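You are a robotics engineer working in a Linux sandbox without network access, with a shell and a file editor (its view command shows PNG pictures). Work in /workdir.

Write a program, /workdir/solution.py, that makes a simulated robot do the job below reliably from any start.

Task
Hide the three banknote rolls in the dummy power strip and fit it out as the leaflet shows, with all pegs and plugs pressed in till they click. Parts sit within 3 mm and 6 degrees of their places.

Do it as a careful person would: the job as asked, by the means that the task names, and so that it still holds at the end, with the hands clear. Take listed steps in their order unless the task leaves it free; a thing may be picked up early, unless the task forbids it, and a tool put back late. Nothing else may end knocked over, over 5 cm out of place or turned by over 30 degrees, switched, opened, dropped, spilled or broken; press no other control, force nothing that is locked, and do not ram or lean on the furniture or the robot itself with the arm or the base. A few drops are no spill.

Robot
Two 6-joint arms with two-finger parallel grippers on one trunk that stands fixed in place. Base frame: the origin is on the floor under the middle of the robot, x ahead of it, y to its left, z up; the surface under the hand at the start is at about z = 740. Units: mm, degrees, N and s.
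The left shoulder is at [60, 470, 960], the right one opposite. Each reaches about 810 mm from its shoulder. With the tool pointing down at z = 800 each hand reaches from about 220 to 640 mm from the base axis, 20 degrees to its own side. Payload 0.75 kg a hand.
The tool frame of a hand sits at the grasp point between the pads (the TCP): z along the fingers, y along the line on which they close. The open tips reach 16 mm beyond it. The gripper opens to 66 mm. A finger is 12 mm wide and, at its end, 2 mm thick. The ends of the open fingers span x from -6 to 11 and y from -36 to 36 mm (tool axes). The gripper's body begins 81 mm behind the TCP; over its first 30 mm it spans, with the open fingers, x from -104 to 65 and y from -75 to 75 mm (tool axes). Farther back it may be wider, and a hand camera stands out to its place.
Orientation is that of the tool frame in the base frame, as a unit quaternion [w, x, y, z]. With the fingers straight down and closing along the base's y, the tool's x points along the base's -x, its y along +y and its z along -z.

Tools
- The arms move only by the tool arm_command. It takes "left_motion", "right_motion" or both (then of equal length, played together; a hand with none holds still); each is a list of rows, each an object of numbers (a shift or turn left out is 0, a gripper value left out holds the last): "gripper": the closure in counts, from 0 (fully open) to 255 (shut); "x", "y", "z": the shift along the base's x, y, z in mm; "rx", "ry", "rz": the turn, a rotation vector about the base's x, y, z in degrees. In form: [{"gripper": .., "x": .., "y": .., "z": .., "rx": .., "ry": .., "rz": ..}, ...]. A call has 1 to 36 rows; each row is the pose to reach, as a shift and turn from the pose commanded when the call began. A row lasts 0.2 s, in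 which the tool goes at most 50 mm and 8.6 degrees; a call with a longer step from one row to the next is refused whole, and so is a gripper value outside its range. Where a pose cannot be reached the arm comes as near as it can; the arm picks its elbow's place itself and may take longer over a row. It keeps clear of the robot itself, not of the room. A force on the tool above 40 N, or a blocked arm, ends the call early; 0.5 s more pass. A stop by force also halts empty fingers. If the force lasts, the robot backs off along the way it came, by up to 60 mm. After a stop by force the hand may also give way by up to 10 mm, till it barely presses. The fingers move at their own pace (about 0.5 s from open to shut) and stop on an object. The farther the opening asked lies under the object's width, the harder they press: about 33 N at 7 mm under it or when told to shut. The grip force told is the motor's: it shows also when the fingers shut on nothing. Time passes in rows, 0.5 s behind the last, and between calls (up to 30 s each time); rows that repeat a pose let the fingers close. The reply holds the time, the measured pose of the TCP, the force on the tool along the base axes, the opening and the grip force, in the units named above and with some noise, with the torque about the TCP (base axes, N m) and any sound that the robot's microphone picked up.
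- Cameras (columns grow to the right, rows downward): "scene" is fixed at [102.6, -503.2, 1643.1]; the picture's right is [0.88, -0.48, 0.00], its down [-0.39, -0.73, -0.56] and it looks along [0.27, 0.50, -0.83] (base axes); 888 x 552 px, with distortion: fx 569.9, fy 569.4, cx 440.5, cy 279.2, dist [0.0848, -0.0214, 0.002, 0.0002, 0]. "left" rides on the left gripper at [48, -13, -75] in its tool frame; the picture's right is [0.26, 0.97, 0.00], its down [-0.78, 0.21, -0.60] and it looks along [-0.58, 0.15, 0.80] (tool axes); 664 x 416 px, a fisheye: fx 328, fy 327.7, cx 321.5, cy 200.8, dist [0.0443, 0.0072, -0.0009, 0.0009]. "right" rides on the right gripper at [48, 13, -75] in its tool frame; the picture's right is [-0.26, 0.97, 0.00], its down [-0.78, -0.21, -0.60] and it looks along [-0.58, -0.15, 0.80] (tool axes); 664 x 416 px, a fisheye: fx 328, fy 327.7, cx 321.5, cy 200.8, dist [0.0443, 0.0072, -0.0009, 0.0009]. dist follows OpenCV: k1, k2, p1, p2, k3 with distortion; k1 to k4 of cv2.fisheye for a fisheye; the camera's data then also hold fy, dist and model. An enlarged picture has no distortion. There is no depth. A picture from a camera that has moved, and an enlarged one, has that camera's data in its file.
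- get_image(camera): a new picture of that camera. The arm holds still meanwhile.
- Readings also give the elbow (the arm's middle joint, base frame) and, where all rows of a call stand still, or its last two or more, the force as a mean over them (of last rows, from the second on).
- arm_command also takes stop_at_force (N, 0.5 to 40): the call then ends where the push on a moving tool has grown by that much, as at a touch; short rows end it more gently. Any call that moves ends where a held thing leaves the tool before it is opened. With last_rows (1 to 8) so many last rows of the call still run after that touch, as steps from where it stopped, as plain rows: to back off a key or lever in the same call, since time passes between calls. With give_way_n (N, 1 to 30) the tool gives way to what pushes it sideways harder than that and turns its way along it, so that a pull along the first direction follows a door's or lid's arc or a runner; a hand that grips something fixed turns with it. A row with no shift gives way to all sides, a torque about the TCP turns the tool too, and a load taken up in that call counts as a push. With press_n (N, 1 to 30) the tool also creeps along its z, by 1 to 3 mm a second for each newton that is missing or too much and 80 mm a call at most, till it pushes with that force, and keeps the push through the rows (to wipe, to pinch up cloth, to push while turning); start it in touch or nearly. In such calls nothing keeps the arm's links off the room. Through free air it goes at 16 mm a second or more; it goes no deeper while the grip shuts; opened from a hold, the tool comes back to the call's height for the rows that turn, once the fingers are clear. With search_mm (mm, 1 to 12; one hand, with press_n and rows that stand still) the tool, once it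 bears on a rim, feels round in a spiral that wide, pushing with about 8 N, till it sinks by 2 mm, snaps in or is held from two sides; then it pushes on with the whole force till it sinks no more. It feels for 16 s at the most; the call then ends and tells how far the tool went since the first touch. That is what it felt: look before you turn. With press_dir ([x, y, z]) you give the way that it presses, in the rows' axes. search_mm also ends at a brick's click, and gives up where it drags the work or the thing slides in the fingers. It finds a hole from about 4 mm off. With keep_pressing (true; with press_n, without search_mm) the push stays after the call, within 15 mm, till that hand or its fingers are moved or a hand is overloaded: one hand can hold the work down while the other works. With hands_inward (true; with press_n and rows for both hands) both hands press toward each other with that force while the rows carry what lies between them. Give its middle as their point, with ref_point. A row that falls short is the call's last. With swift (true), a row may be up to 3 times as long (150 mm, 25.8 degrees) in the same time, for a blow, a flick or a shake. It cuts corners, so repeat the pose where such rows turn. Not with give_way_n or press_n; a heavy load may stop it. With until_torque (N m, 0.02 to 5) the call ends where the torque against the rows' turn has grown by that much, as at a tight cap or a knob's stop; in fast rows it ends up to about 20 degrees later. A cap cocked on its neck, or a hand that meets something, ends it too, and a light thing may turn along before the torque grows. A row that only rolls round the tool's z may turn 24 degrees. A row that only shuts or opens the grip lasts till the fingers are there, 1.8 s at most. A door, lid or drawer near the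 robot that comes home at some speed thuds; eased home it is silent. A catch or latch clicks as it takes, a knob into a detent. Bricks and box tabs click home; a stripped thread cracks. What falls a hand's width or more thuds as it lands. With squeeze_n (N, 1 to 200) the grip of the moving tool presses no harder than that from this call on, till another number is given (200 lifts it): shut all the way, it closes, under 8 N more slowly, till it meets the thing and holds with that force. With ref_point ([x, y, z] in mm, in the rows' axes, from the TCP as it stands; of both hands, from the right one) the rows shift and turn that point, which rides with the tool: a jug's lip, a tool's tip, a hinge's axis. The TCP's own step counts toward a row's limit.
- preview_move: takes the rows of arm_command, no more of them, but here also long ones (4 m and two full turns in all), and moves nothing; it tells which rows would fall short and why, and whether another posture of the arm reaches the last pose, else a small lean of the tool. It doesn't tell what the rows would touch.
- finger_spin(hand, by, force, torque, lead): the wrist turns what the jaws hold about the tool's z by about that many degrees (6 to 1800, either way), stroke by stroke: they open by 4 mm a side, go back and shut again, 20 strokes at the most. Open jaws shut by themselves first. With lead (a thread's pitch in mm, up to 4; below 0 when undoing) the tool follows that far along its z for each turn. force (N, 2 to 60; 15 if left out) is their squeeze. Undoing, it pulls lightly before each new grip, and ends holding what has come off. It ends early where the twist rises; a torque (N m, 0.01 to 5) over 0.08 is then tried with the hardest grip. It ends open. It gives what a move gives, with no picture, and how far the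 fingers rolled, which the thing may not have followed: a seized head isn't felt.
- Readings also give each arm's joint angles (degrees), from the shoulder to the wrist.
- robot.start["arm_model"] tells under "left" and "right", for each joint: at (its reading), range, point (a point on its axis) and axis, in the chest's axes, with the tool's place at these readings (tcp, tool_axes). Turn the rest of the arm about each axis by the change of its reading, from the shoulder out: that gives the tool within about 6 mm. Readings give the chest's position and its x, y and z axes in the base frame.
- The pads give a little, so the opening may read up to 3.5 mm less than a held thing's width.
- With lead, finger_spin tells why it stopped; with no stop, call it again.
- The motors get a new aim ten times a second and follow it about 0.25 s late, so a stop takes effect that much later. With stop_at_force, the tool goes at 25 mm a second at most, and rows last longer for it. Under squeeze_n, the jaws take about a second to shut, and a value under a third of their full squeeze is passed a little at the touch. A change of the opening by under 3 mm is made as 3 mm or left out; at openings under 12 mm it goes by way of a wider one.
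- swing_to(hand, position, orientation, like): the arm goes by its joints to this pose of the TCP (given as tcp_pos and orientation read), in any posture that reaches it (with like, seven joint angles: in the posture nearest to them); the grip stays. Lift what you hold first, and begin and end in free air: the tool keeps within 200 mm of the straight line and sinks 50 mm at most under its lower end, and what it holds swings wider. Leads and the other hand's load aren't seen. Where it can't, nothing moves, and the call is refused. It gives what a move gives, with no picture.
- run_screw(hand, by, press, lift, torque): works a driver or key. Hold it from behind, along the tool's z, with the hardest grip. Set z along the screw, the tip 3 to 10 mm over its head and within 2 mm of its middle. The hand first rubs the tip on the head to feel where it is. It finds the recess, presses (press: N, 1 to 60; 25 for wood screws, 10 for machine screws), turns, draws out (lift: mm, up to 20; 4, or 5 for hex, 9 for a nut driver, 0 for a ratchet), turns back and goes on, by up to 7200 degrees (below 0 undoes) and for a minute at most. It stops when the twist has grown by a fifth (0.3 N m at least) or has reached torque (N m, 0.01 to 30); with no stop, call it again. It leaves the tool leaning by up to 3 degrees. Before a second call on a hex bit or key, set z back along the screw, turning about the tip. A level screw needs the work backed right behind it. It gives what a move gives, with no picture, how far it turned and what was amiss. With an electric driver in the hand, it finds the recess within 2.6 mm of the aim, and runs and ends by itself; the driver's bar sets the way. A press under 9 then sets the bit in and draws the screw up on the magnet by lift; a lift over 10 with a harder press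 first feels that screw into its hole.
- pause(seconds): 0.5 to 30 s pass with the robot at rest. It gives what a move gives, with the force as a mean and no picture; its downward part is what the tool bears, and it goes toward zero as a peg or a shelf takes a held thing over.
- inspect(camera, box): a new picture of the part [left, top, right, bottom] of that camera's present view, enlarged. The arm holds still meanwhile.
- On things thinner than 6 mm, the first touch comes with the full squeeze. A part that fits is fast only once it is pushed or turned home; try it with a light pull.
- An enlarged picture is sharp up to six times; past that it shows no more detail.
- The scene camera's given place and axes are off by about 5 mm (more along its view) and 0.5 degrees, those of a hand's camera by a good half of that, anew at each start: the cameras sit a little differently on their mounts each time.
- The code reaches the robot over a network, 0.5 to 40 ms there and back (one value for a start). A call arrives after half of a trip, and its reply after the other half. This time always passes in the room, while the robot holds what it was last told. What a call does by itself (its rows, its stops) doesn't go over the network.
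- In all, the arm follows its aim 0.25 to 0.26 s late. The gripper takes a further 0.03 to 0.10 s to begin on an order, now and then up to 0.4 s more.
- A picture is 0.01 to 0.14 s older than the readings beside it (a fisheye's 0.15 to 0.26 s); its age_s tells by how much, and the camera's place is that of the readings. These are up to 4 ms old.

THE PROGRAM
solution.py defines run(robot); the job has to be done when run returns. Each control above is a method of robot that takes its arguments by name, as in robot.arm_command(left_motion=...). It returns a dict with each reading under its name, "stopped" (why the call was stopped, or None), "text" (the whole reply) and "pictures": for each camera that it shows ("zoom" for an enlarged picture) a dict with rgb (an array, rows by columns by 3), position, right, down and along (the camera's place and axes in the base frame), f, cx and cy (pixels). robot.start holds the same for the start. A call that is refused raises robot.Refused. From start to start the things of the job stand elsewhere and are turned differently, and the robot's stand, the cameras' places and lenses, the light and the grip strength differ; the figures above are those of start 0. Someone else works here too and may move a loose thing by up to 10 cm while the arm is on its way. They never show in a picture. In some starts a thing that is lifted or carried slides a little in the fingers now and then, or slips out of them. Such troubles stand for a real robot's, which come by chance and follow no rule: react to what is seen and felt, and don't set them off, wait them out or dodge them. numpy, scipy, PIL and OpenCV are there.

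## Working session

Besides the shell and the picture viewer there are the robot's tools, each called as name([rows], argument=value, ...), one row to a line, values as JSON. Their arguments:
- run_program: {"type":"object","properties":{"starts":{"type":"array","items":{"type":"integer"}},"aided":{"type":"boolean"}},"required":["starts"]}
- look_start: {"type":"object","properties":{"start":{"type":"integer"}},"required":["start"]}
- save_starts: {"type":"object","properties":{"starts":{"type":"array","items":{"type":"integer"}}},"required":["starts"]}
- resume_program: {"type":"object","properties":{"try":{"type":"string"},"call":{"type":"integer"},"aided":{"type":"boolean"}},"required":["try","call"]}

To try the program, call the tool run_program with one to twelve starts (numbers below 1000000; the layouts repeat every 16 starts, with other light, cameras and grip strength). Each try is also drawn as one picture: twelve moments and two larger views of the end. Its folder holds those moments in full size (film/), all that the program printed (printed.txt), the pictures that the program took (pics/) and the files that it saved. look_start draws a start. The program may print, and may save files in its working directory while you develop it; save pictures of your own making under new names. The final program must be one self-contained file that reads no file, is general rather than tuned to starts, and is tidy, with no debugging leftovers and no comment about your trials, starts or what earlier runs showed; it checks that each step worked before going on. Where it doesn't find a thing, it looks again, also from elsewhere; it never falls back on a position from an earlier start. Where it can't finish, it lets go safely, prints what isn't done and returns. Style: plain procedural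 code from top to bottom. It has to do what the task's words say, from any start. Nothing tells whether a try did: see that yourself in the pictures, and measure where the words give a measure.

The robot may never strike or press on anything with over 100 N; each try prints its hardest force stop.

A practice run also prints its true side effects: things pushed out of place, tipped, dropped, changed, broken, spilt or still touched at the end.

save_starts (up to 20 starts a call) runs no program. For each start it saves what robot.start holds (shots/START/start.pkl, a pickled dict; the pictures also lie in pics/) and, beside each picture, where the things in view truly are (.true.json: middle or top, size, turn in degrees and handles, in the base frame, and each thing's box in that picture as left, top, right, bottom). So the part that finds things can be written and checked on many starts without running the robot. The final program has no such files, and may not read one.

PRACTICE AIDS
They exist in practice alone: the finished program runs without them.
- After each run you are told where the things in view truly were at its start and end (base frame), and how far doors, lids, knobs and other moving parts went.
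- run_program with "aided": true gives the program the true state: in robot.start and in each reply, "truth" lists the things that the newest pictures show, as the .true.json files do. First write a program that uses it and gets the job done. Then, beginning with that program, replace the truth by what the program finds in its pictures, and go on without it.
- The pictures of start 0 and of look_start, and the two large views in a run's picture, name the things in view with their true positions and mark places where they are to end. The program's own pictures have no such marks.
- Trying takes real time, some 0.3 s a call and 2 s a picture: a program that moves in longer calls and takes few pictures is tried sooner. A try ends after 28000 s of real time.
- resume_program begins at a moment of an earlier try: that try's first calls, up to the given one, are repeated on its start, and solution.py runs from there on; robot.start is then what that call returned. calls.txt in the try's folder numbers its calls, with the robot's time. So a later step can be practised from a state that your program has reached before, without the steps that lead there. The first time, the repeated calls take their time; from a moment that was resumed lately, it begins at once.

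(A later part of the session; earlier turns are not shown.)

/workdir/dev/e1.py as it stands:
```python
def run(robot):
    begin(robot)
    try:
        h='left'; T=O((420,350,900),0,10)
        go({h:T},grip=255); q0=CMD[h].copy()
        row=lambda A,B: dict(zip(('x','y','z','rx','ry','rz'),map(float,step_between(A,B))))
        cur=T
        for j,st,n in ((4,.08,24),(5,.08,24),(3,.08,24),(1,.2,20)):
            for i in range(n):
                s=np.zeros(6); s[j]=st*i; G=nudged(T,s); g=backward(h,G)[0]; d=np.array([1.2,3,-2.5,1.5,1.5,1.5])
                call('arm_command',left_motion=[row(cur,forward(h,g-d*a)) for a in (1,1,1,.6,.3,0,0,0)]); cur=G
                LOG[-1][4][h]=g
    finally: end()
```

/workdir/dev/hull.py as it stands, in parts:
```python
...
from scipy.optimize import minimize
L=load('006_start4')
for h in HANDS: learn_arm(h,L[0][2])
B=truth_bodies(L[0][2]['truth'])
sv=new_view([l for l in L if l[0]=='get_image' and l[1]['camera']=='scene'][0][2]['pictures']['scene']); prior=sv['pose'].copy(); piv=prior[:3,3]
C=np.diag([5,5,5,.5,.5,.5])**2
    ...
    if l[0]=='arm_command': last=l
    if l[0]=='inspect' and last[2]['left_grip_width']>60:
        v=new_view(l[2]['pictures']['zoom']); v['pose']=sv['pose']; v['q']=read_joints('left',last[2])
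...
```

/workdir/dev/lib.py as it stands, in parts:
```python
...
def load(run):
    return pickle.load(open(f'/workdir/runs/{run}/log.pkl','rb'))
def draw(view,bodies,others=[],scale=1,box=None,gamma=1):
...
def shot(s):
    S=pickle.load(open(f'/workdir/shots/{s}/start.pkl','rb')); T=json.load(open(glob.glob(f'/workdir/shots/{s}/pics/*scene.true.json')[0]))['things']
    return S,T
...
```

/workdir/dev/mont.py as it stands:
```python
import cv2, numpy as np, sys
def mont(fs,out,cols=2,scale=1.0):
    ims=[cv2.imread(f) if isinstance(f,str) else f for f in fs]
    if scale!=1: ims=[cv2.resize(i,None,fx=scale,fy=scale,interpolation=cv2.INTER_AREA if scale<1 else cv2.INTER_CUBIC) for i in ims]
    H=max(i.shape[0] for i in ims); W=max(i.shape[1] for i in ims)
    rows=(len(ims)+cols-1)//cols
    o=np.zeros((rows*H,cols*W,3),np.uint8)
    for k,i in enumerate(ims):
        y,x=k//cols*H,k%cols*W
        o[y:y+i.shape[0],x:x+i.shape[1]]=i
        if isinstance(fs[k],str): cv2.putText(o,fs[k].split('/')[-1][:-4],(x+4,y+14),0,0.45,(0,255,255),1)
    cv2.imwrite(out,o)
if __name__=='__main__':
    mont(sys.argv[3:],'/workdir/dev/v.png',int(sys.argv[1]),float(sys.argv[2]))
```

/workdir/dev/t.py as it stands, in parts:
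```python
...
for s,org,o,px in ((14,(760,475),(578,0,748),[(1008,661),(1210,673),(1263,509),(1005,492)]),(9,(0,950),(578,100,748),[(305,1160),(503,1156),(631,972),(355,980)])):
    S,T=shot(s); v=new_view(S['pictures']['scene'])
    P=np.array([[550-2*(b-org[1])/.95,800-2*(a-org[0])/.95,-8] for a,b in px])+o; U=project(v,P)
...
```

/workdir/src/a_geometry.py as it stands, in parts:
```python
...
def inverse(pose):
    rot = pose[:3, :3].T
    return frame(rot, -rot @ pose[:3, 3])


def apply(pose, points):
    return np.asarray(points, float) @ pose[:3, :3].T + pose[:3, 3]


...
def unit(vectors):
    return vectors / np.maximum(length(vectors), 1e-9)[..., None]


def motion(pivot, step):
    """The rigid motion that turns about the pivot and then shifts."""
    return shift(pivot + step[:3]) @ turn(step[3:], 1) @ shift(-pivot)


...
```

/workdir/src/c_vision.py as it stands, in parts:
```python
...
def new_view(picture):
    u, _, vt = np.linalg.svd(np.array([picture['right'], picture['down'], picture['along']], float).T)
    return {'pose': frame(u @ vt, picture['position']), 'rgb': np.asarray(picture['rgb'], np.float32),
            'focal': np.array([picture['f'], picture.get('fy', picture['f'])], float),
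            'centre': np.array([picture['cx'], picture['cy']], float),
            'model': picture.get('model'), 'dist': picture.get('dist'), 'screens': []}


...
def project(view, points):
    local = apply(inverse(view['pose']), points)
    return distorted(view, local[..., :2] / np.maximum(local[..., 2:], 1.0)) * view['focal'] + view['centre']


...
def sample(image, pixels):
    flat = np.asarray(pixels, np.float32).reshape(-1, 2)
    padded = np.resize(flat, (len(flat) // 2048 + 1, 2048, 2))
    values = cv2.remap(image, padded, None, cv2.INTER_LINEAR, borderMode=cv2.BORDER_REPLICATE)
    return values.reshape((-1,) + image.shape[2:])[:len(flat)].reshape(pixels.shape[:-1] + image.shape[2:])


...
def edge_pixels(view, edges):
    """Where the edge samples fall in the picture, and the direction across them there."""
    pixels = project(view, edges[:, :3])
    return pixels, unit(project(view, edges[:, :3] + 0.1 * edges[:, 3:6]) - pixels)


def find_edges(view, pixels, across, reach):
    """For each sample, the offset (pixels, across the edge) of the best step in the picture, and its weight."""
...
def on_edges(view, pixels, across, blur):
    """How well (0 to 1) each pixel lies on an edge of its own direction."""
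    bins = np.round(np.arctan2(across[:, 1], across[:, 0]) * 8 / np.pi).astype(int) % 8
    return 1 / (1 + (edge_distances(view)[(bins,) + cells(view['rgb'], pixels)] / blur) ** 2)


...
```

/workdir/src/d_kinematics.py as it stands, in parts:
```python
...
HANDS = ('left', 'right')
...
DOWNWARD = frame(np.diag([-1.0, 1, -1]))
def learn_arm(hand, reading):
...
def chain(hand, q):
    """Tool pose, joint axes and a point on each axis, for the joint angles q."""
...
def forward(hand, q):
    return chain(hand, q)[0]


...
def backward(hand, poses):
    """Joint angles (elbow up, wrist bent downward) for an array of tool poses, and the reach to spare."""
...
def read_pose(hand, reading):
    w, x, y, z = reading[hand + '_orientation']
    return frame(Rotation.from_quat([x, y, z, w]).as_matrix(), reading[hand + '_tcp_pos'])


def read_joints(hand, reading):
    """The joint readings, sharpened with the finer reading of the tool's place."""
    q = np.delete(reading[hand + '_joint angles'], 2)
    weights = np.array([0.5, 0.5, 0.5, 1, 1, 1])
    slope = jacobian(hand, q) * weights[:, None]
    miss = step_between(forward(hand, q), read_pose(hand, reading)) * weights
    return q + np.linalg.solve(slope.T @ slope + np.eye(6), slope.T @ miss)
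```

View /workdir/dev/v.png

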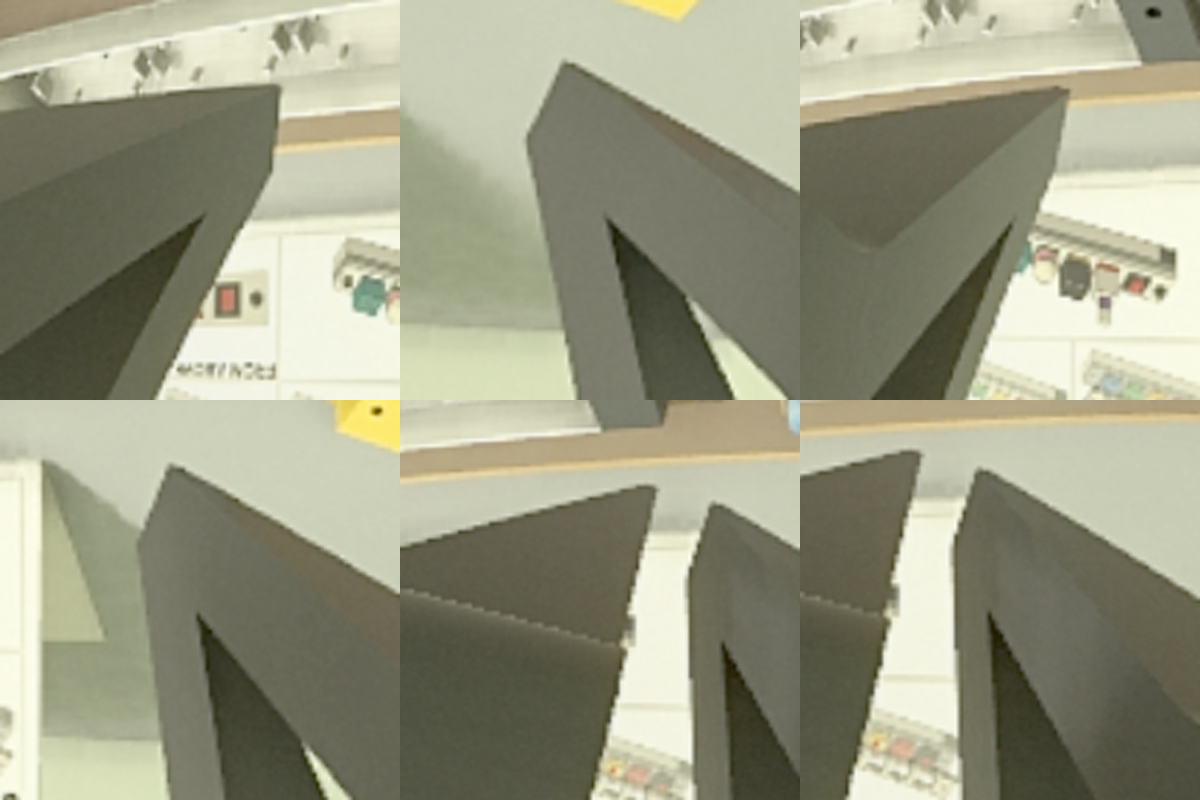

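```bash
cd /workdir/dev; cat > fingerfit.py <<'E'
from lib import *
from scipy.optimize import least_squares
L=load('006_start4'); V=[]
for i,l in enumerate(L):
    if l[0]=='arm_command': last=l
    if l[0]=='get_image' and i>120 and l[1]['camera']=='left':
        v=new_view(l[2]['pictures']['left']); v['pose']=inverse(read_pose('left',last[2]))@v['pose']; v['w']=last[2]['left_grip_width']; V.append(v)
M=V[0]['pose'].copy(); M[:3,3]=np.mean([v['pose'][:3,3] for v in V],0); M[:3,:3]=Rotation.from_matrix([v['pose'][:3,:3] for v in V]).mean().as_matrix()
for v in V: v['pose']=M; v['g']=4 ; v['id']=0
V=V[:3]
k=1
for s in range(16):
    S,T=shot(s)
    for h in HANDS:
        v=new_view(S['pictures'][h]); v['pose']=inverse(read_pose(h,S))@v['pose']; v['w']=S[h+'_grip_width']; v['id']=k; v['h']=h; k+=1; V.append(v)
print(np.array([v['pose'][:3,3] for v in V[3:11]]).T,[v['w'] for v in V])
def lines(p,w):
    xa,xb,za,zb,y0,ndx,ndy,fdx,fdy,ya=p; out=[]
    for s in(-1,1):
        A=np.array([xa,y0,za]);B=np.array([xb,y0,zb]);A2=A+[0,ya,0]
        for a,b,n,t in((A,B,(0,-1,0),np.linspace(.15,.85,8)),(A2,A2+np.array([ndx,ndy,-1])*26,(1,1,0),np.linspace(.08,1,16)),(B,B+np.array([fdx,fdy,-1])*45,(0,-1,0),np.linspace(.04,1,20))):
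            P=a+t[:,None]*(b-a)+[0,w/2,0]; D=np.tile(unit(b-a),(len(t),1)); N=np.tile(n,(len(t),1))
            out.append(np.c_[P,D,N]*[1,s,1,1,s,1,1,s,1])
    return np.vstack(out)
def edges(v,p,c):
    E=lines(p,v['w']); E[:,:3]=apply(motion(v['pose'][:3,3],c),E[:,:3]); n=unit(np.cross(E[:,3:6],E[:,:3]-v['pose'][:3,3])); n*=np.sign(np.sum(n*E[:,6:9],1))[:,None]
    return np.c_[E[:,:3],n]
p=np.array([13.2,2.7,18,19.3,.3,.35,.6,-.35,.08,.5]); C=np.zeros((k,6))
def solve(p,C,Vs,reach,freep):
    tg=[]
    for v in Vs:
        px,ac=edge_pixels(v,edges(v,p,C[v['id']])); off,w=find_edges(v,px,ac,reach); tg.append((px+off[:,None]*ac,ac,w))
    ids=sorted({v['id'] for v in Vs})
    def res(x):
        r=[]
        pp=x[:10] if freep else p; cc=dict(zip(ids,x[10:].reshape(-1,6)))
        for v,(u,ac,w) in zip(Vs,tg): r.append(np.sum((project(v,edges(v,pp,cc[v['id']])[:,:3])-u)*ac,1)*np.sqrt(w))
        return np.concatenate(r+[(x[10:].reshape(-1,6)/[4,4,4,.5,.5,.5]).ravel()*.5,(x[:10]-p)*.01])
    r=least_squares(res,np.r_[p,C[ids].ravel()],loss='soft_l1',f_scale=.5,max_nfev=8)
    C[ids]=r.x[10:].reshape(-1,6); return r.x[:10],np.median(abs(r.fun))
for reach in(14,10,6,4,3,2): p,m=solve(p,C,V[:3],reach,True)
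print(p,m,C[0])
for v in V[3:]:
    best=None
    dark=(v['rgb'].mean(2)<80).astype(np.float32); cand=np.c_[RANDOM.normal(size=(400,3))*3.5,np.zeros((400,3))]
    sc=[]
    for c in cand:
        px,ac=edge_pixels(v,edges(v,p,c)); sc.append(np.mean(on_edges(v,px,ac,3)+.5*(sample(dark,px-4*ac)-sample(dark,px+4*ac))))
    C[v['id']]=cand[np.argmax(sc)]
    for reach in(6,4,2.5): _,m=solve(p,C,[v],reach,False)
    v['m']=m
print(np.array([v['m'] for v in V[3:]]))
for h in HANDS:
    c=C[[v['id'] for v in V[3:] if v['h']==h]]; print(h,'mean',c.mean(0),'median',np.median(c,0),'sd',c.std(0))
pickle.dump((p,C),open('finger.pkl','wb'))
ims=[]
for v in V[0:1]+V[3:8]:
    im=draw(v,[],gamma=.7,scale=1)
    for u in project(v,edges(v,p,C[v['id']])[:,:3]): cv2.circle(im,(int(u[0]*16),int(u[1]*16)),14,(255,0,255),-1,16,4)
    ims.append(im[60:330,60:620])
mont(ims,'v.png',2,1.2)
E
time python fingerfit.py
```

```text
[[ 47.58  47.77  48.45  48.05  47.8   48.05  47.8   47.8 ]
 [-13.09  12.45 -13.3   12.2  -12.8   13.01 -12.95  12.94]
 [-75.13 -74.65 -75.42 -74.71 -75.12 -74.47 -75.2  -74.69]] [66.1, 50.0, 35.0, 66.1, 66.1, 65.9, 65.9, 66.0, 66.0, 65.9, 65.9, 66.1, 66.1, 66.1, 66.1, 66.1, 66.1, 66.0, 66.0, 65.9, 65.9, 66.0, 66.0, 66.0, 66.0, 65.9, 65.9, 66.0, 66.0, 65.9, 65.9, 66.1, 66.1, 66.1, 66.1]
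[12.95  3.08 18.32 18.43 -0.01  0.21  0.39 -0.36  0.1   2.49] 0.10684020208544057 [ 0.12  0.37 -0.51  0.34 -0.05  0.22]
[0.09 0.12 0.1  0.09 0.09 0.07 0.06 0.11 0.08 0.11 0.08 0.08 0.09 0.09 0.16 0.1  0.12 0.12 0.1  0.14 0.14 0.12 0.12 0.09 0.08 0.24 0.09 0.1  0.09 0.18 0.1  0.11]
left mean [-4.15 -0.53 -2.79  0.21 -0.19  0.15] median [-4.19 -0.45 -2.68  0.24 -0.17  0.25] sd [2.57 1.6  2.46 0.16 0.2  0.31]
right mean [-3.26  0.46 -2.33  0.04 -0.24  0.11] median [-2.04  0.02 -3.1   0.03 -0.26 -0.08] sd [2.81 2.11 3.   0.21 0.23 0.63]
real	0m12.622s
user	0m12.252s
sys	0m0.575s
```

View /workdir/dev/v.png

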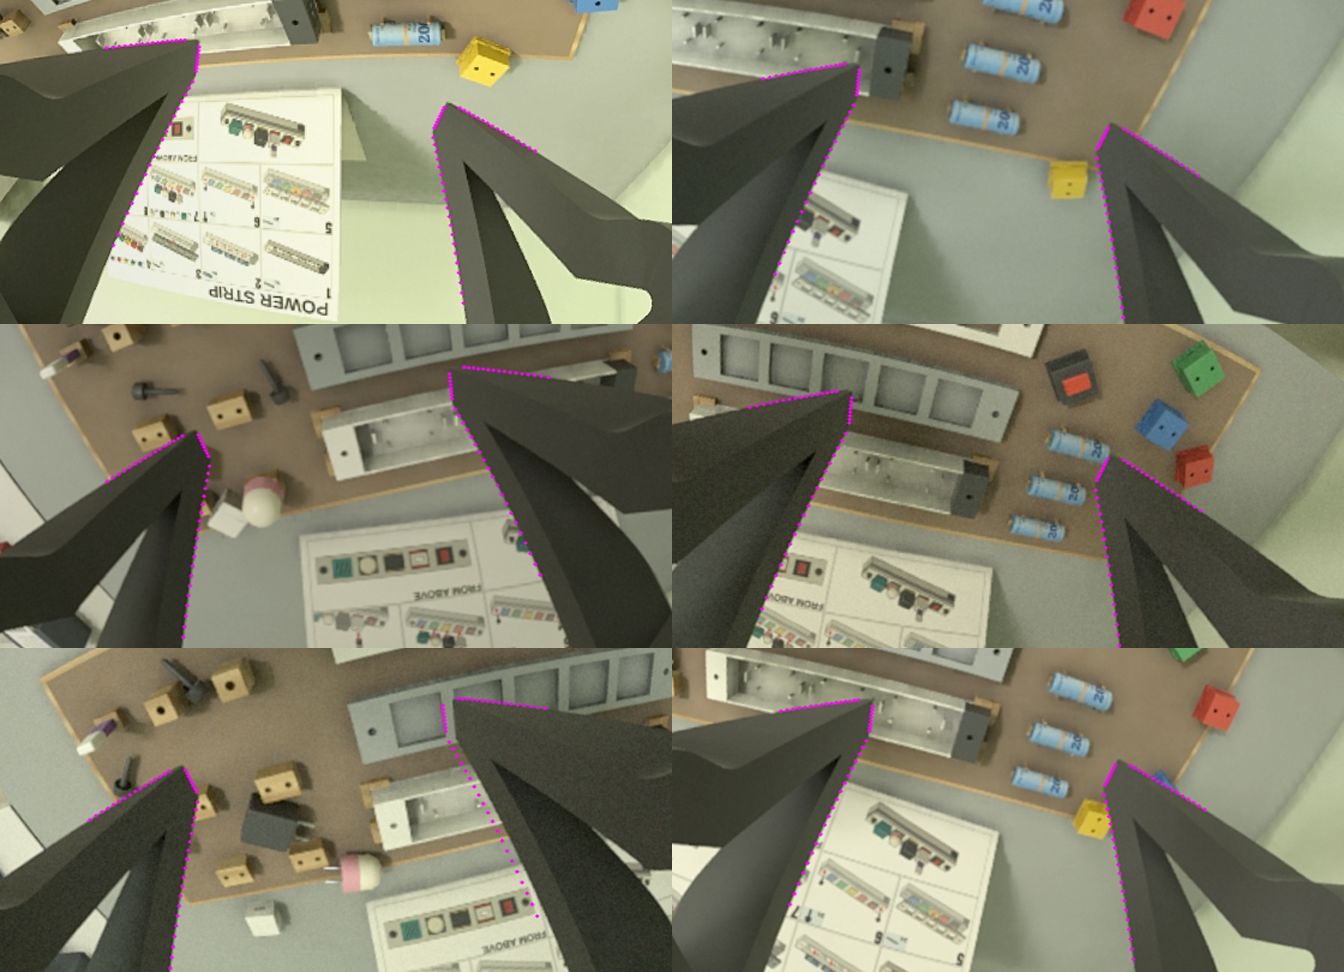

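```bash
cd /workdir/dev; cat > t.py <<'E'
from lib import *
from scipy.optimize import least_squares
def levers(h,q,back,xo):
    p,ax,pt=chain(h,q); com=apply(p,[xo,0,-back]); return -np.cross(ax,com-pt)[:,2]/300
for run,h in (('006_start4','left'),('005_start9','left'),('005_start9','right'),('005_start14','right'),('005_start0','right')):
    L=load(run)
    for k in HANDS: learn_arm(k,L[0][2])
    A0=forward(h,L[0][4][h]); D=[]; prev=read_joints(h,L[0][2])
    for l in L[1:]:
        if l[0]!='arm_command': continue
        if l[2]['stopped'] and h in l[2]['stopped']: break
        if h+'_motion' not in l[1]: continue
        q=read_joints(h,l[2]); D.append((forward(h,l[4][h]),q,q-prev)); prev=q
    if len(D)<15: continue
    A=np.array([d[0] for d in D]);Q=np.array([d[1] for d in D]);S=np.array([d[2] for d in D]); m=(abs(S)>1.5)
    def res(x):
        B=A.copy(); B[:,:3,3]+=x[:3]; B[:,:3,:3]=A[:,:3,:3]@A0[:3,:3].T@DOWNWARD[:3,:3]
        lv=np.array([levers(h,q,x[15],x[16]) for q in Q])
        return np.r_[((backward(h,B)[0]-Q-x[3:9]*np.sign(S)-x[9:15]*lv)*m).ravel(),(x[15]-110)*.003,(x[16]+15)*.003]
    r=least_squares(res,np.r_[np.zeros(15),110,-15],loss='soft_l1',f_scale=.2); R=r.fun[:-2].reshape(-1,6)
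    print(run,h,len(D),'off',r.x[:3],'d',r.x[3:9],'c',r.x[9:15],r.x[15:],'res',np.array([R[m[:,j],j].std() for j in range(6)]))
E
python t.py
```

```text
006_start4 left 67 off [ 1.19  0.39 10.  ] d [0.28 0.81 0.31 0.06 0.01 0.18] c [    0.      -0.78    -0.82 25646.74 57758.14 30603.05] [199.82  -0.  ] res [0.15 0.29 0.34 0.25 0.24 0.26]
005_start9 left 83 off [-0.03  1.99  6.72] d [0.21 0.88 0.41 0.17 0.28 0.29] c [    -8.06     -0.71     -0.2   26553.67   1852.1  -16162.01] [199.82  -0.  ] res [0.15 0.25 0.18 0.38 0.25 0.37]
005_start9 right 73 off [ 0.1  -1.54  7.92] d [0.19 1.02 0.58 0.22 0.41 0.22] c [    0.      -0.74    -0.29    -0.61     2.71 37440.88] [79.53 -0.01] res [0.11 0.32 0.41 0.28 0.3  0.26]
005_start14 right 82 off [38.04  7.46 19.22] d [0.11 1.07 0.48 0.02 0.26 0.36] c [   -0.      -0.87    -0.8  -3294.7   -952.86 -5013.8 ] [199.52  -0.06] res [0.54 1.6  2.08 0.42 0.86 0.67]
005_start0 right 82 off [42.73  7.91 12.15] d [ 0.19  0.91  0.5  -0.01  0.38  0.29] c [ 0.35 -0.73 -0.11 -1.85 -1.32  7.82] [126.35 -39.16] res [0.55 1.66 1.86 0.46 0.53 0.69]
```

```bash
cd /workdir/dev; cat > t.py <<'E'
from lib import *
B=pickle.load(open('boards.pkl','rb'))
ims=[]
for s in range(16):
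    S,T=shot(s); p=S['pictures']['scene']; print(s,np.round(p['position']),round(p['f']),p['rgb'].shape,S['left_tcp_pos'],S['right_tcp_pos'])
    ims.append(p['rgb'][...,::-1])
mont(ims,'v.png',4,.43)
E
python t.py
```

```text
0 [ 103. -503. 1643.] 570 (552, 888, 3) [369.9, 195.4, 1013.7] [326.3, -137.0, 1015.9]
1 [ 163. -485. 1669.] 593 (552, 888, 3) [327.2, 136.0, 1038.5] [332.2, -122.3, 994.5]
2 [  57. -751. 1177.] 688 (552, 888, 3) [346.7, 235.2, 1078.4] [345.1, -76.1, 964.3]
3 [-221. -840. 2258.] 734 (552, 888, 3) [370.2, 194.3, 1026.9] [323.7, -143.5, 1010.0]
4 [ 336. -794. 1418.] 584 (552, 888, 3) [324.3, 142.2, 992.9] [313.6, -165.1, 1080.2]
5 [ -748. -1218.  2248.] 734 (552, 888, 3) [373.2, 188.9, 1008.2] [340.0, -98.0, 991.7]
6 [-464. -760. 2127.] 734 (552, 888, 3) [371.3, 193.1, 995.3] [337.0, -108.0, 1011.1]
7 [ 263. -715. 1386.] 578 (552, 888, 3) [384.0, 166.1, 964.7] [339.6, -100.4, 1045.0]
8 [ 175. -525. 1603.] 555 (552, 888, 3) [346.3, 236.0, 1091.2] [393.4, -141.0, 964.5]
9 [ 216.  564. 1689.] 494 (552, 888, 3) [374.6, 186.0, 1013.1] [335.1, -114.3, 1012.4]
10 [ 259.  -34. 1825.] 593 (552, 888, 3) [278.9, 80.7, 1057.4] [269.6, -107.3, 1065.6]
11 [-134. -897. 2179.] 734 (552, 888, 3) [268.1, 110.9, 1062.8] [331.1, -126.2, 1032.8]
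12 [ 160. -712. 1500.] 588 (552, 888, 3) [262.1, 124.7, 1073.8] [271.8, -100.2, 1056.8]
13 [-244. -939. 2200.] 734 (552, 888, 3) [324.3, 141.0, 1007.9] [382.2, -169.1, 965.5]
14 [ 235.  210. 1844.] 678 (552, 888, 3) [326.9, 135.3, 991.4] [317.3, -157.4, 1080.9]
15 [ 202.   61. 1831.] 671 (552, 888, 3) [325.4, 140.6, 1017.1] [398.3, -126.5, 964.1]
```

View /workdir/dev/v.png

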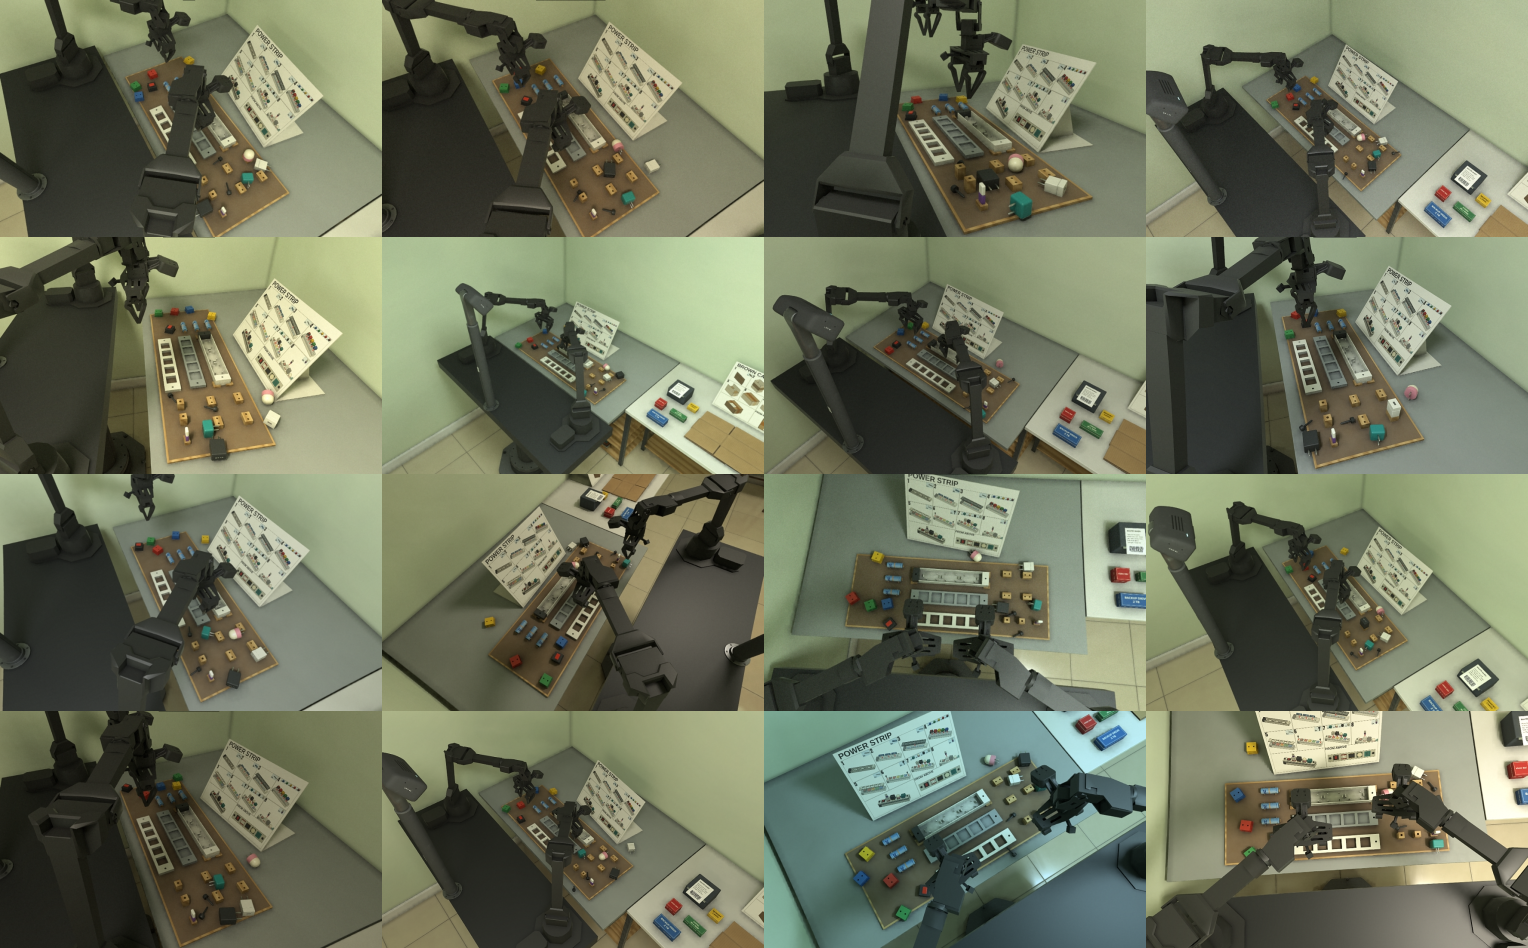

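```bash
cd /workdir; ls; ls src dev runs shots | head -80; wc -l src/*.py; cat src/a_geometry.py
```

```text
dev
old
pics
runs
shots
solution.py
src
start0
dev:
P.json
P2.json
a.png
b.png
boards.pkl
camfit.py
camfit_005_start0.pkl
camfit_005_start14.pkl
camfit_005_start9.pkl
camfit_006_start4.pkl
cams.pkl
e1.py
exp_head.py
finger.pkl
fingerfit.py
harness.py
hull.npz
hull.py
kin1.py
kin2.py
lib.py
m0.png
m1.png
m2.png
m3.png
measure1.py
measure2.py
mont.py
ortho.py
params.py
plot.py
t.py
v.png

runs:
002_start10
003_start15
004_start14
004_start2
004_start7
004_start9
005_start0
005_start14
005_start9
006_start4
007_start4
008_start4
009_start4

shots:
0
1
10
11
12
13
14
15
2
3
4
5
6
7
8
9

src:
a_geometry.py
b_parts.py
c_vision.py
d_kinematics.py
  193 src/a_geometry.py
  140 src/b_parts.py
  206 src/c_vision.py
   84 src/d_kinematics.py
  623 total
import itertools
import time

import cv2
import numpy as np
from scipy.spatial import ConvexHull
from scipy.spatial.transform import Rotation

# ---------------------------------------------------------------- frames
# Lengths are in mm and angles in degrees. A pose is a 4 x 4 matrix; a step is a shift and a rotation vector.

EX, EY, EZ = np.eye(3)
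RANDOM = np.random.default_rng(1)


def frame(rot=np.eye(3), pos=(0, 0, 0)):
    pose = np.eye(4)
    pose[:3, :3] = rot
    pose[:3, 3] = pos
    return pose


def shift(*pos):
    return frame(pos=np.hstack(pos))


def turn(axis, degrees):
    return frame(cv2.Rodrigues(np.radians(degrees) * np.asarray(axis, float))[0])


def inverse(pose):
    rot = pose[:3, :3].T
    return frame(rot, -rot @ pose[:3, 3])


def apply(pose, points):
    return np.asarray(points, float) @ pose[:3, :3].T + pose[:3, 3]


def length(vectors):
    return np.sqrt(np.sum(np.square(vectors), -1))


def unit(vectors):
    return vectors / np.maximum(length(vectors), 1e-9)[..., None]


def motion(pivot, step):
    """The rigid motion that turns about the pivot and then shifts."""
    return shift(pivot + step[:3]) @ turn(step[3:], 1) @ shift(-pivot)


def nudged(pose, step):
    return motion(pose[:3, 3], step) @ pose


def step_between(start, end):
    rot = Rotation.from_matrix(end[:3, :3] @ start[:3, :3].T)
    return np.r_[end[:3, 3] - start[:3, 3], rot.as_rotvec(degrees=True)]


def distance(a, b):
    """How far two poses are apart, in mm and in degrees."""
    return length(step_between(a, b).reshape(2, 3))


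def spread(*sigmas):
    """A step's covariance from six standard deviations, or from one for its shift and one for its turn."""
    return np.diag(np.repeat(sigmas, 6 // len(sigmas)) ** 2.0)


# ---------------------------------------------------------------- shapes
# A shape has convex solids, which hide and collide, and samples of its edges, of its turned outlines
# and of its coloured faces, which are compared with pictures. A body is a shape with a pose.

COLOURS = ['none', 'board', 'wood', 'table', 'white', 'grey', 'black', 'red', 'yellow', 'green', 'blue',
           'note', 'pink', 'teal', 'purple', 'steel']


def new_shape():
    return {'corners': [], 'planes': [], 'edges': [], 'outlines': [], 'faces': []}


def finished(shape):
    sizes = {'corners': (24, 3), 'planes': (14, 4), 'edges': (14,), 'outlines': (7,), 'faces': (8,)}
    return {key: np.array(shape[key], float).reshape((-1,) + size) for key, size in sizes.items()}


def fractions(span, pitch):
    count = max(1, int(span / pitch + 0.43))
    return (np.arange(count) + 0.5) / count


def grid(*axes):
    return np.array(list(itertools.product(*axes)), float)


def add_solid(shape, corners):
    planes = ConvexHull(corners).equations
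    repeated = np.tril(planes[:, :3] @ planes[:, :3].T > 0.99999, -1).any(1)
    shape['corners'].append(np.resize(corners, (24, 3)))
    shape['planes'].append(np.resize(planes[~repeated], (14, 4)))


def add_block(shape, low, high):
    add_solid(shape, grid(*zip(low, high)))


def add_edge(shape, start, end, normal_a, normal_b, radius=0.0, pitch=2.5):
    """A straight edge between two faces, rounded with the radius."""
    start, end = np.array(start, float), np.array(end, float)
    span = length(end - start)
    for t in fractions(span, pitch):
        shape['edges'].append(np.r_[start + t * (end - start), (end - start) / span, normal_a, normal_b, radius, pitch])


def add_patch(shape, low, high, normal, colour, pitch=4.0):
    for point in grid(*[a + (b - a) * fractions(abs(b - a), pitch) for a, b in zip(low, high)]):
        shape['faces'].append(np.r_[point, normal, COLOURS.index(colour), pitch ** 2])


def add_box_edges(shape, low, high, radius=0.0, pitch=2.5, without=None):
    """A box's edges; `without` is the z side (-1 or 1) whose edges do not show."""
    middle, half, axes = np.add(low, high) / 2, np.subtract(high, low) / 2 - radius, np.eye(3)
    for along, sign_a, sign_b in itertools.product(range(3), (-1, 1), (-1, 1)):
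        a, b = sign_a * axes[(along + 1) % 3], sign_b * axes[(along + 2) % 3]
        if a[2] + b[2] != without:
            centre, reach = middle + (a + b) * half, axes[along] * half
            add_edge(shape, centre - reach, centre + reach, a, b, radius, pitch)


def add_box(shape, low, high, colour, radius=0.0, pitch=2.5, without=None):
    add_block(shape, np.add(low, 0.3 * radius), np.subtract(high, 0.3 * radius))
    add_box_edges(shape, low, high, radius, pitch, without)
    middle, half = np.add(low, high) / 2, np.subtract(high, low) / 2
    for normal in np.vstack([np.eye(3), -np.eye(3)]):
        if normal[2] != without:
            centre, reach = middle + normal * half, (1 - np.abs(normal)) * (half - radius / 2)
            add_patch(shape, centre - reach, centre + reach, normal, colour, 2 * pitch)


def add_opening(shape, x, y, half_x, half_y, z, pitch=3.0):
    """The rim of a rectangular pocket in a level face."""
    for side in (-1, 1):
        add_edge(shape, (x + side * half_x, y - half_y, z), (x + side * half_x, y + half_y, z), EZ, -side * EX, 0, pitch)
        add_edge(shape, (x - half_x, y + side * half_y, z), (x + half_x, y + side * half_y, z), EZ, -side * EY, 0, pitch)


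def add_ring(shape, x, y, z, radius, up=1, hole=False, pitch=2.0):
    """The level rim of a cylinder or of a hole."""
    for angle in 2 * np.pi * fractions(2 * np.pi * radius, pitch):
        radial = np.array([np.cos(angle), np.sin(angle), 0])
        shape['edges'].append(np.r_[np.array([x, y, z]) + radius * radial, np.cross(EZ, radial), up * EZ,
                                    up * EZ if hole else radial, 0, pitch])


def add_turned(shape, x, y, profile, colour, pitch=2.0):
    """A surface of revolution about an upright axis, from (z, radius) pairs going upward."""
    for (z0, r0), (z1, r1) in zip(profile, profile[1:]):
        span = np.hypot(z1 - z0, r1 - r0)
        out, up = (z1 - z0) / span, (r0 - r1) / span
        add_solid(shape, np.array([(x + r * np.cos(a), y + r * np.sin(a), z)
                                   for z, r in ((z0, r0), (z1, r1)) for a in np.arange(12) * np.pi / 6]))
        for t in fractions(span, pitch):
            shape['outlines'].append([x, y, z0 + t * (z1 - z0), r0 + t * (r1 - r0), out, up, pitch])
        for t in fractions(span, 2 * pitch):
            radius = r0 + t * (r1 - r0)
            angles = 2 * np.pi * fractions(max(2 * np.pi * radius, 16 * pitch), 2 * pitch)
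            for c, s in zip(np.cos(angles), np.sin(angles)):
                shape['faces'].append([x + radius * c, y + radius * s, z0 + t * (z1 - z0), out * c, out * s, up,
                                       COLOURS.index(colour), 4 * np.pi * radius * pitch / len(angles)])


def solids_of(bodies):
    """The corners and the planes of all solids of the bodies."""
    return (np.concatenate([apply(pose, shape['corners']) for shape, pose in bodies]),
            np.concatenate([shape['planes'] @ inverse(pose) for shape, pose in bodies]))


def hidden(points, eye, bodies):
    """Which points have a solid between them and the eye."""
    corners, planes = solids_of(bodies)
    centres = corners.mean(1)
    radii = length(corners - centres[:, None]).max(1)
    ways = points - eye
    along = unit(ways) @ (centres - eye).T
    i, j = np.nonzero((length(centres - eye) ** 2 - along ** 2 < radii ** 2) & (along - radii < length(ways)[:, None]))
    slopes = (planes[j, :, :3] @ ways[i, :, None])[..., 0] + 1e-9
    crossings = -(planes @ np.r_[eye, 1])[j] / slopes
    enter, leave = np.where(slopes < 0, crossings, 0).max(1), np.where(slopes > 0, crossings, 1).min(1)
    blocked = np.zeros(len(points), bool)
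    blocked[i[np.maximum(enter, 0) < np.minimum(leave, 1)]] = True
    return blocked
```

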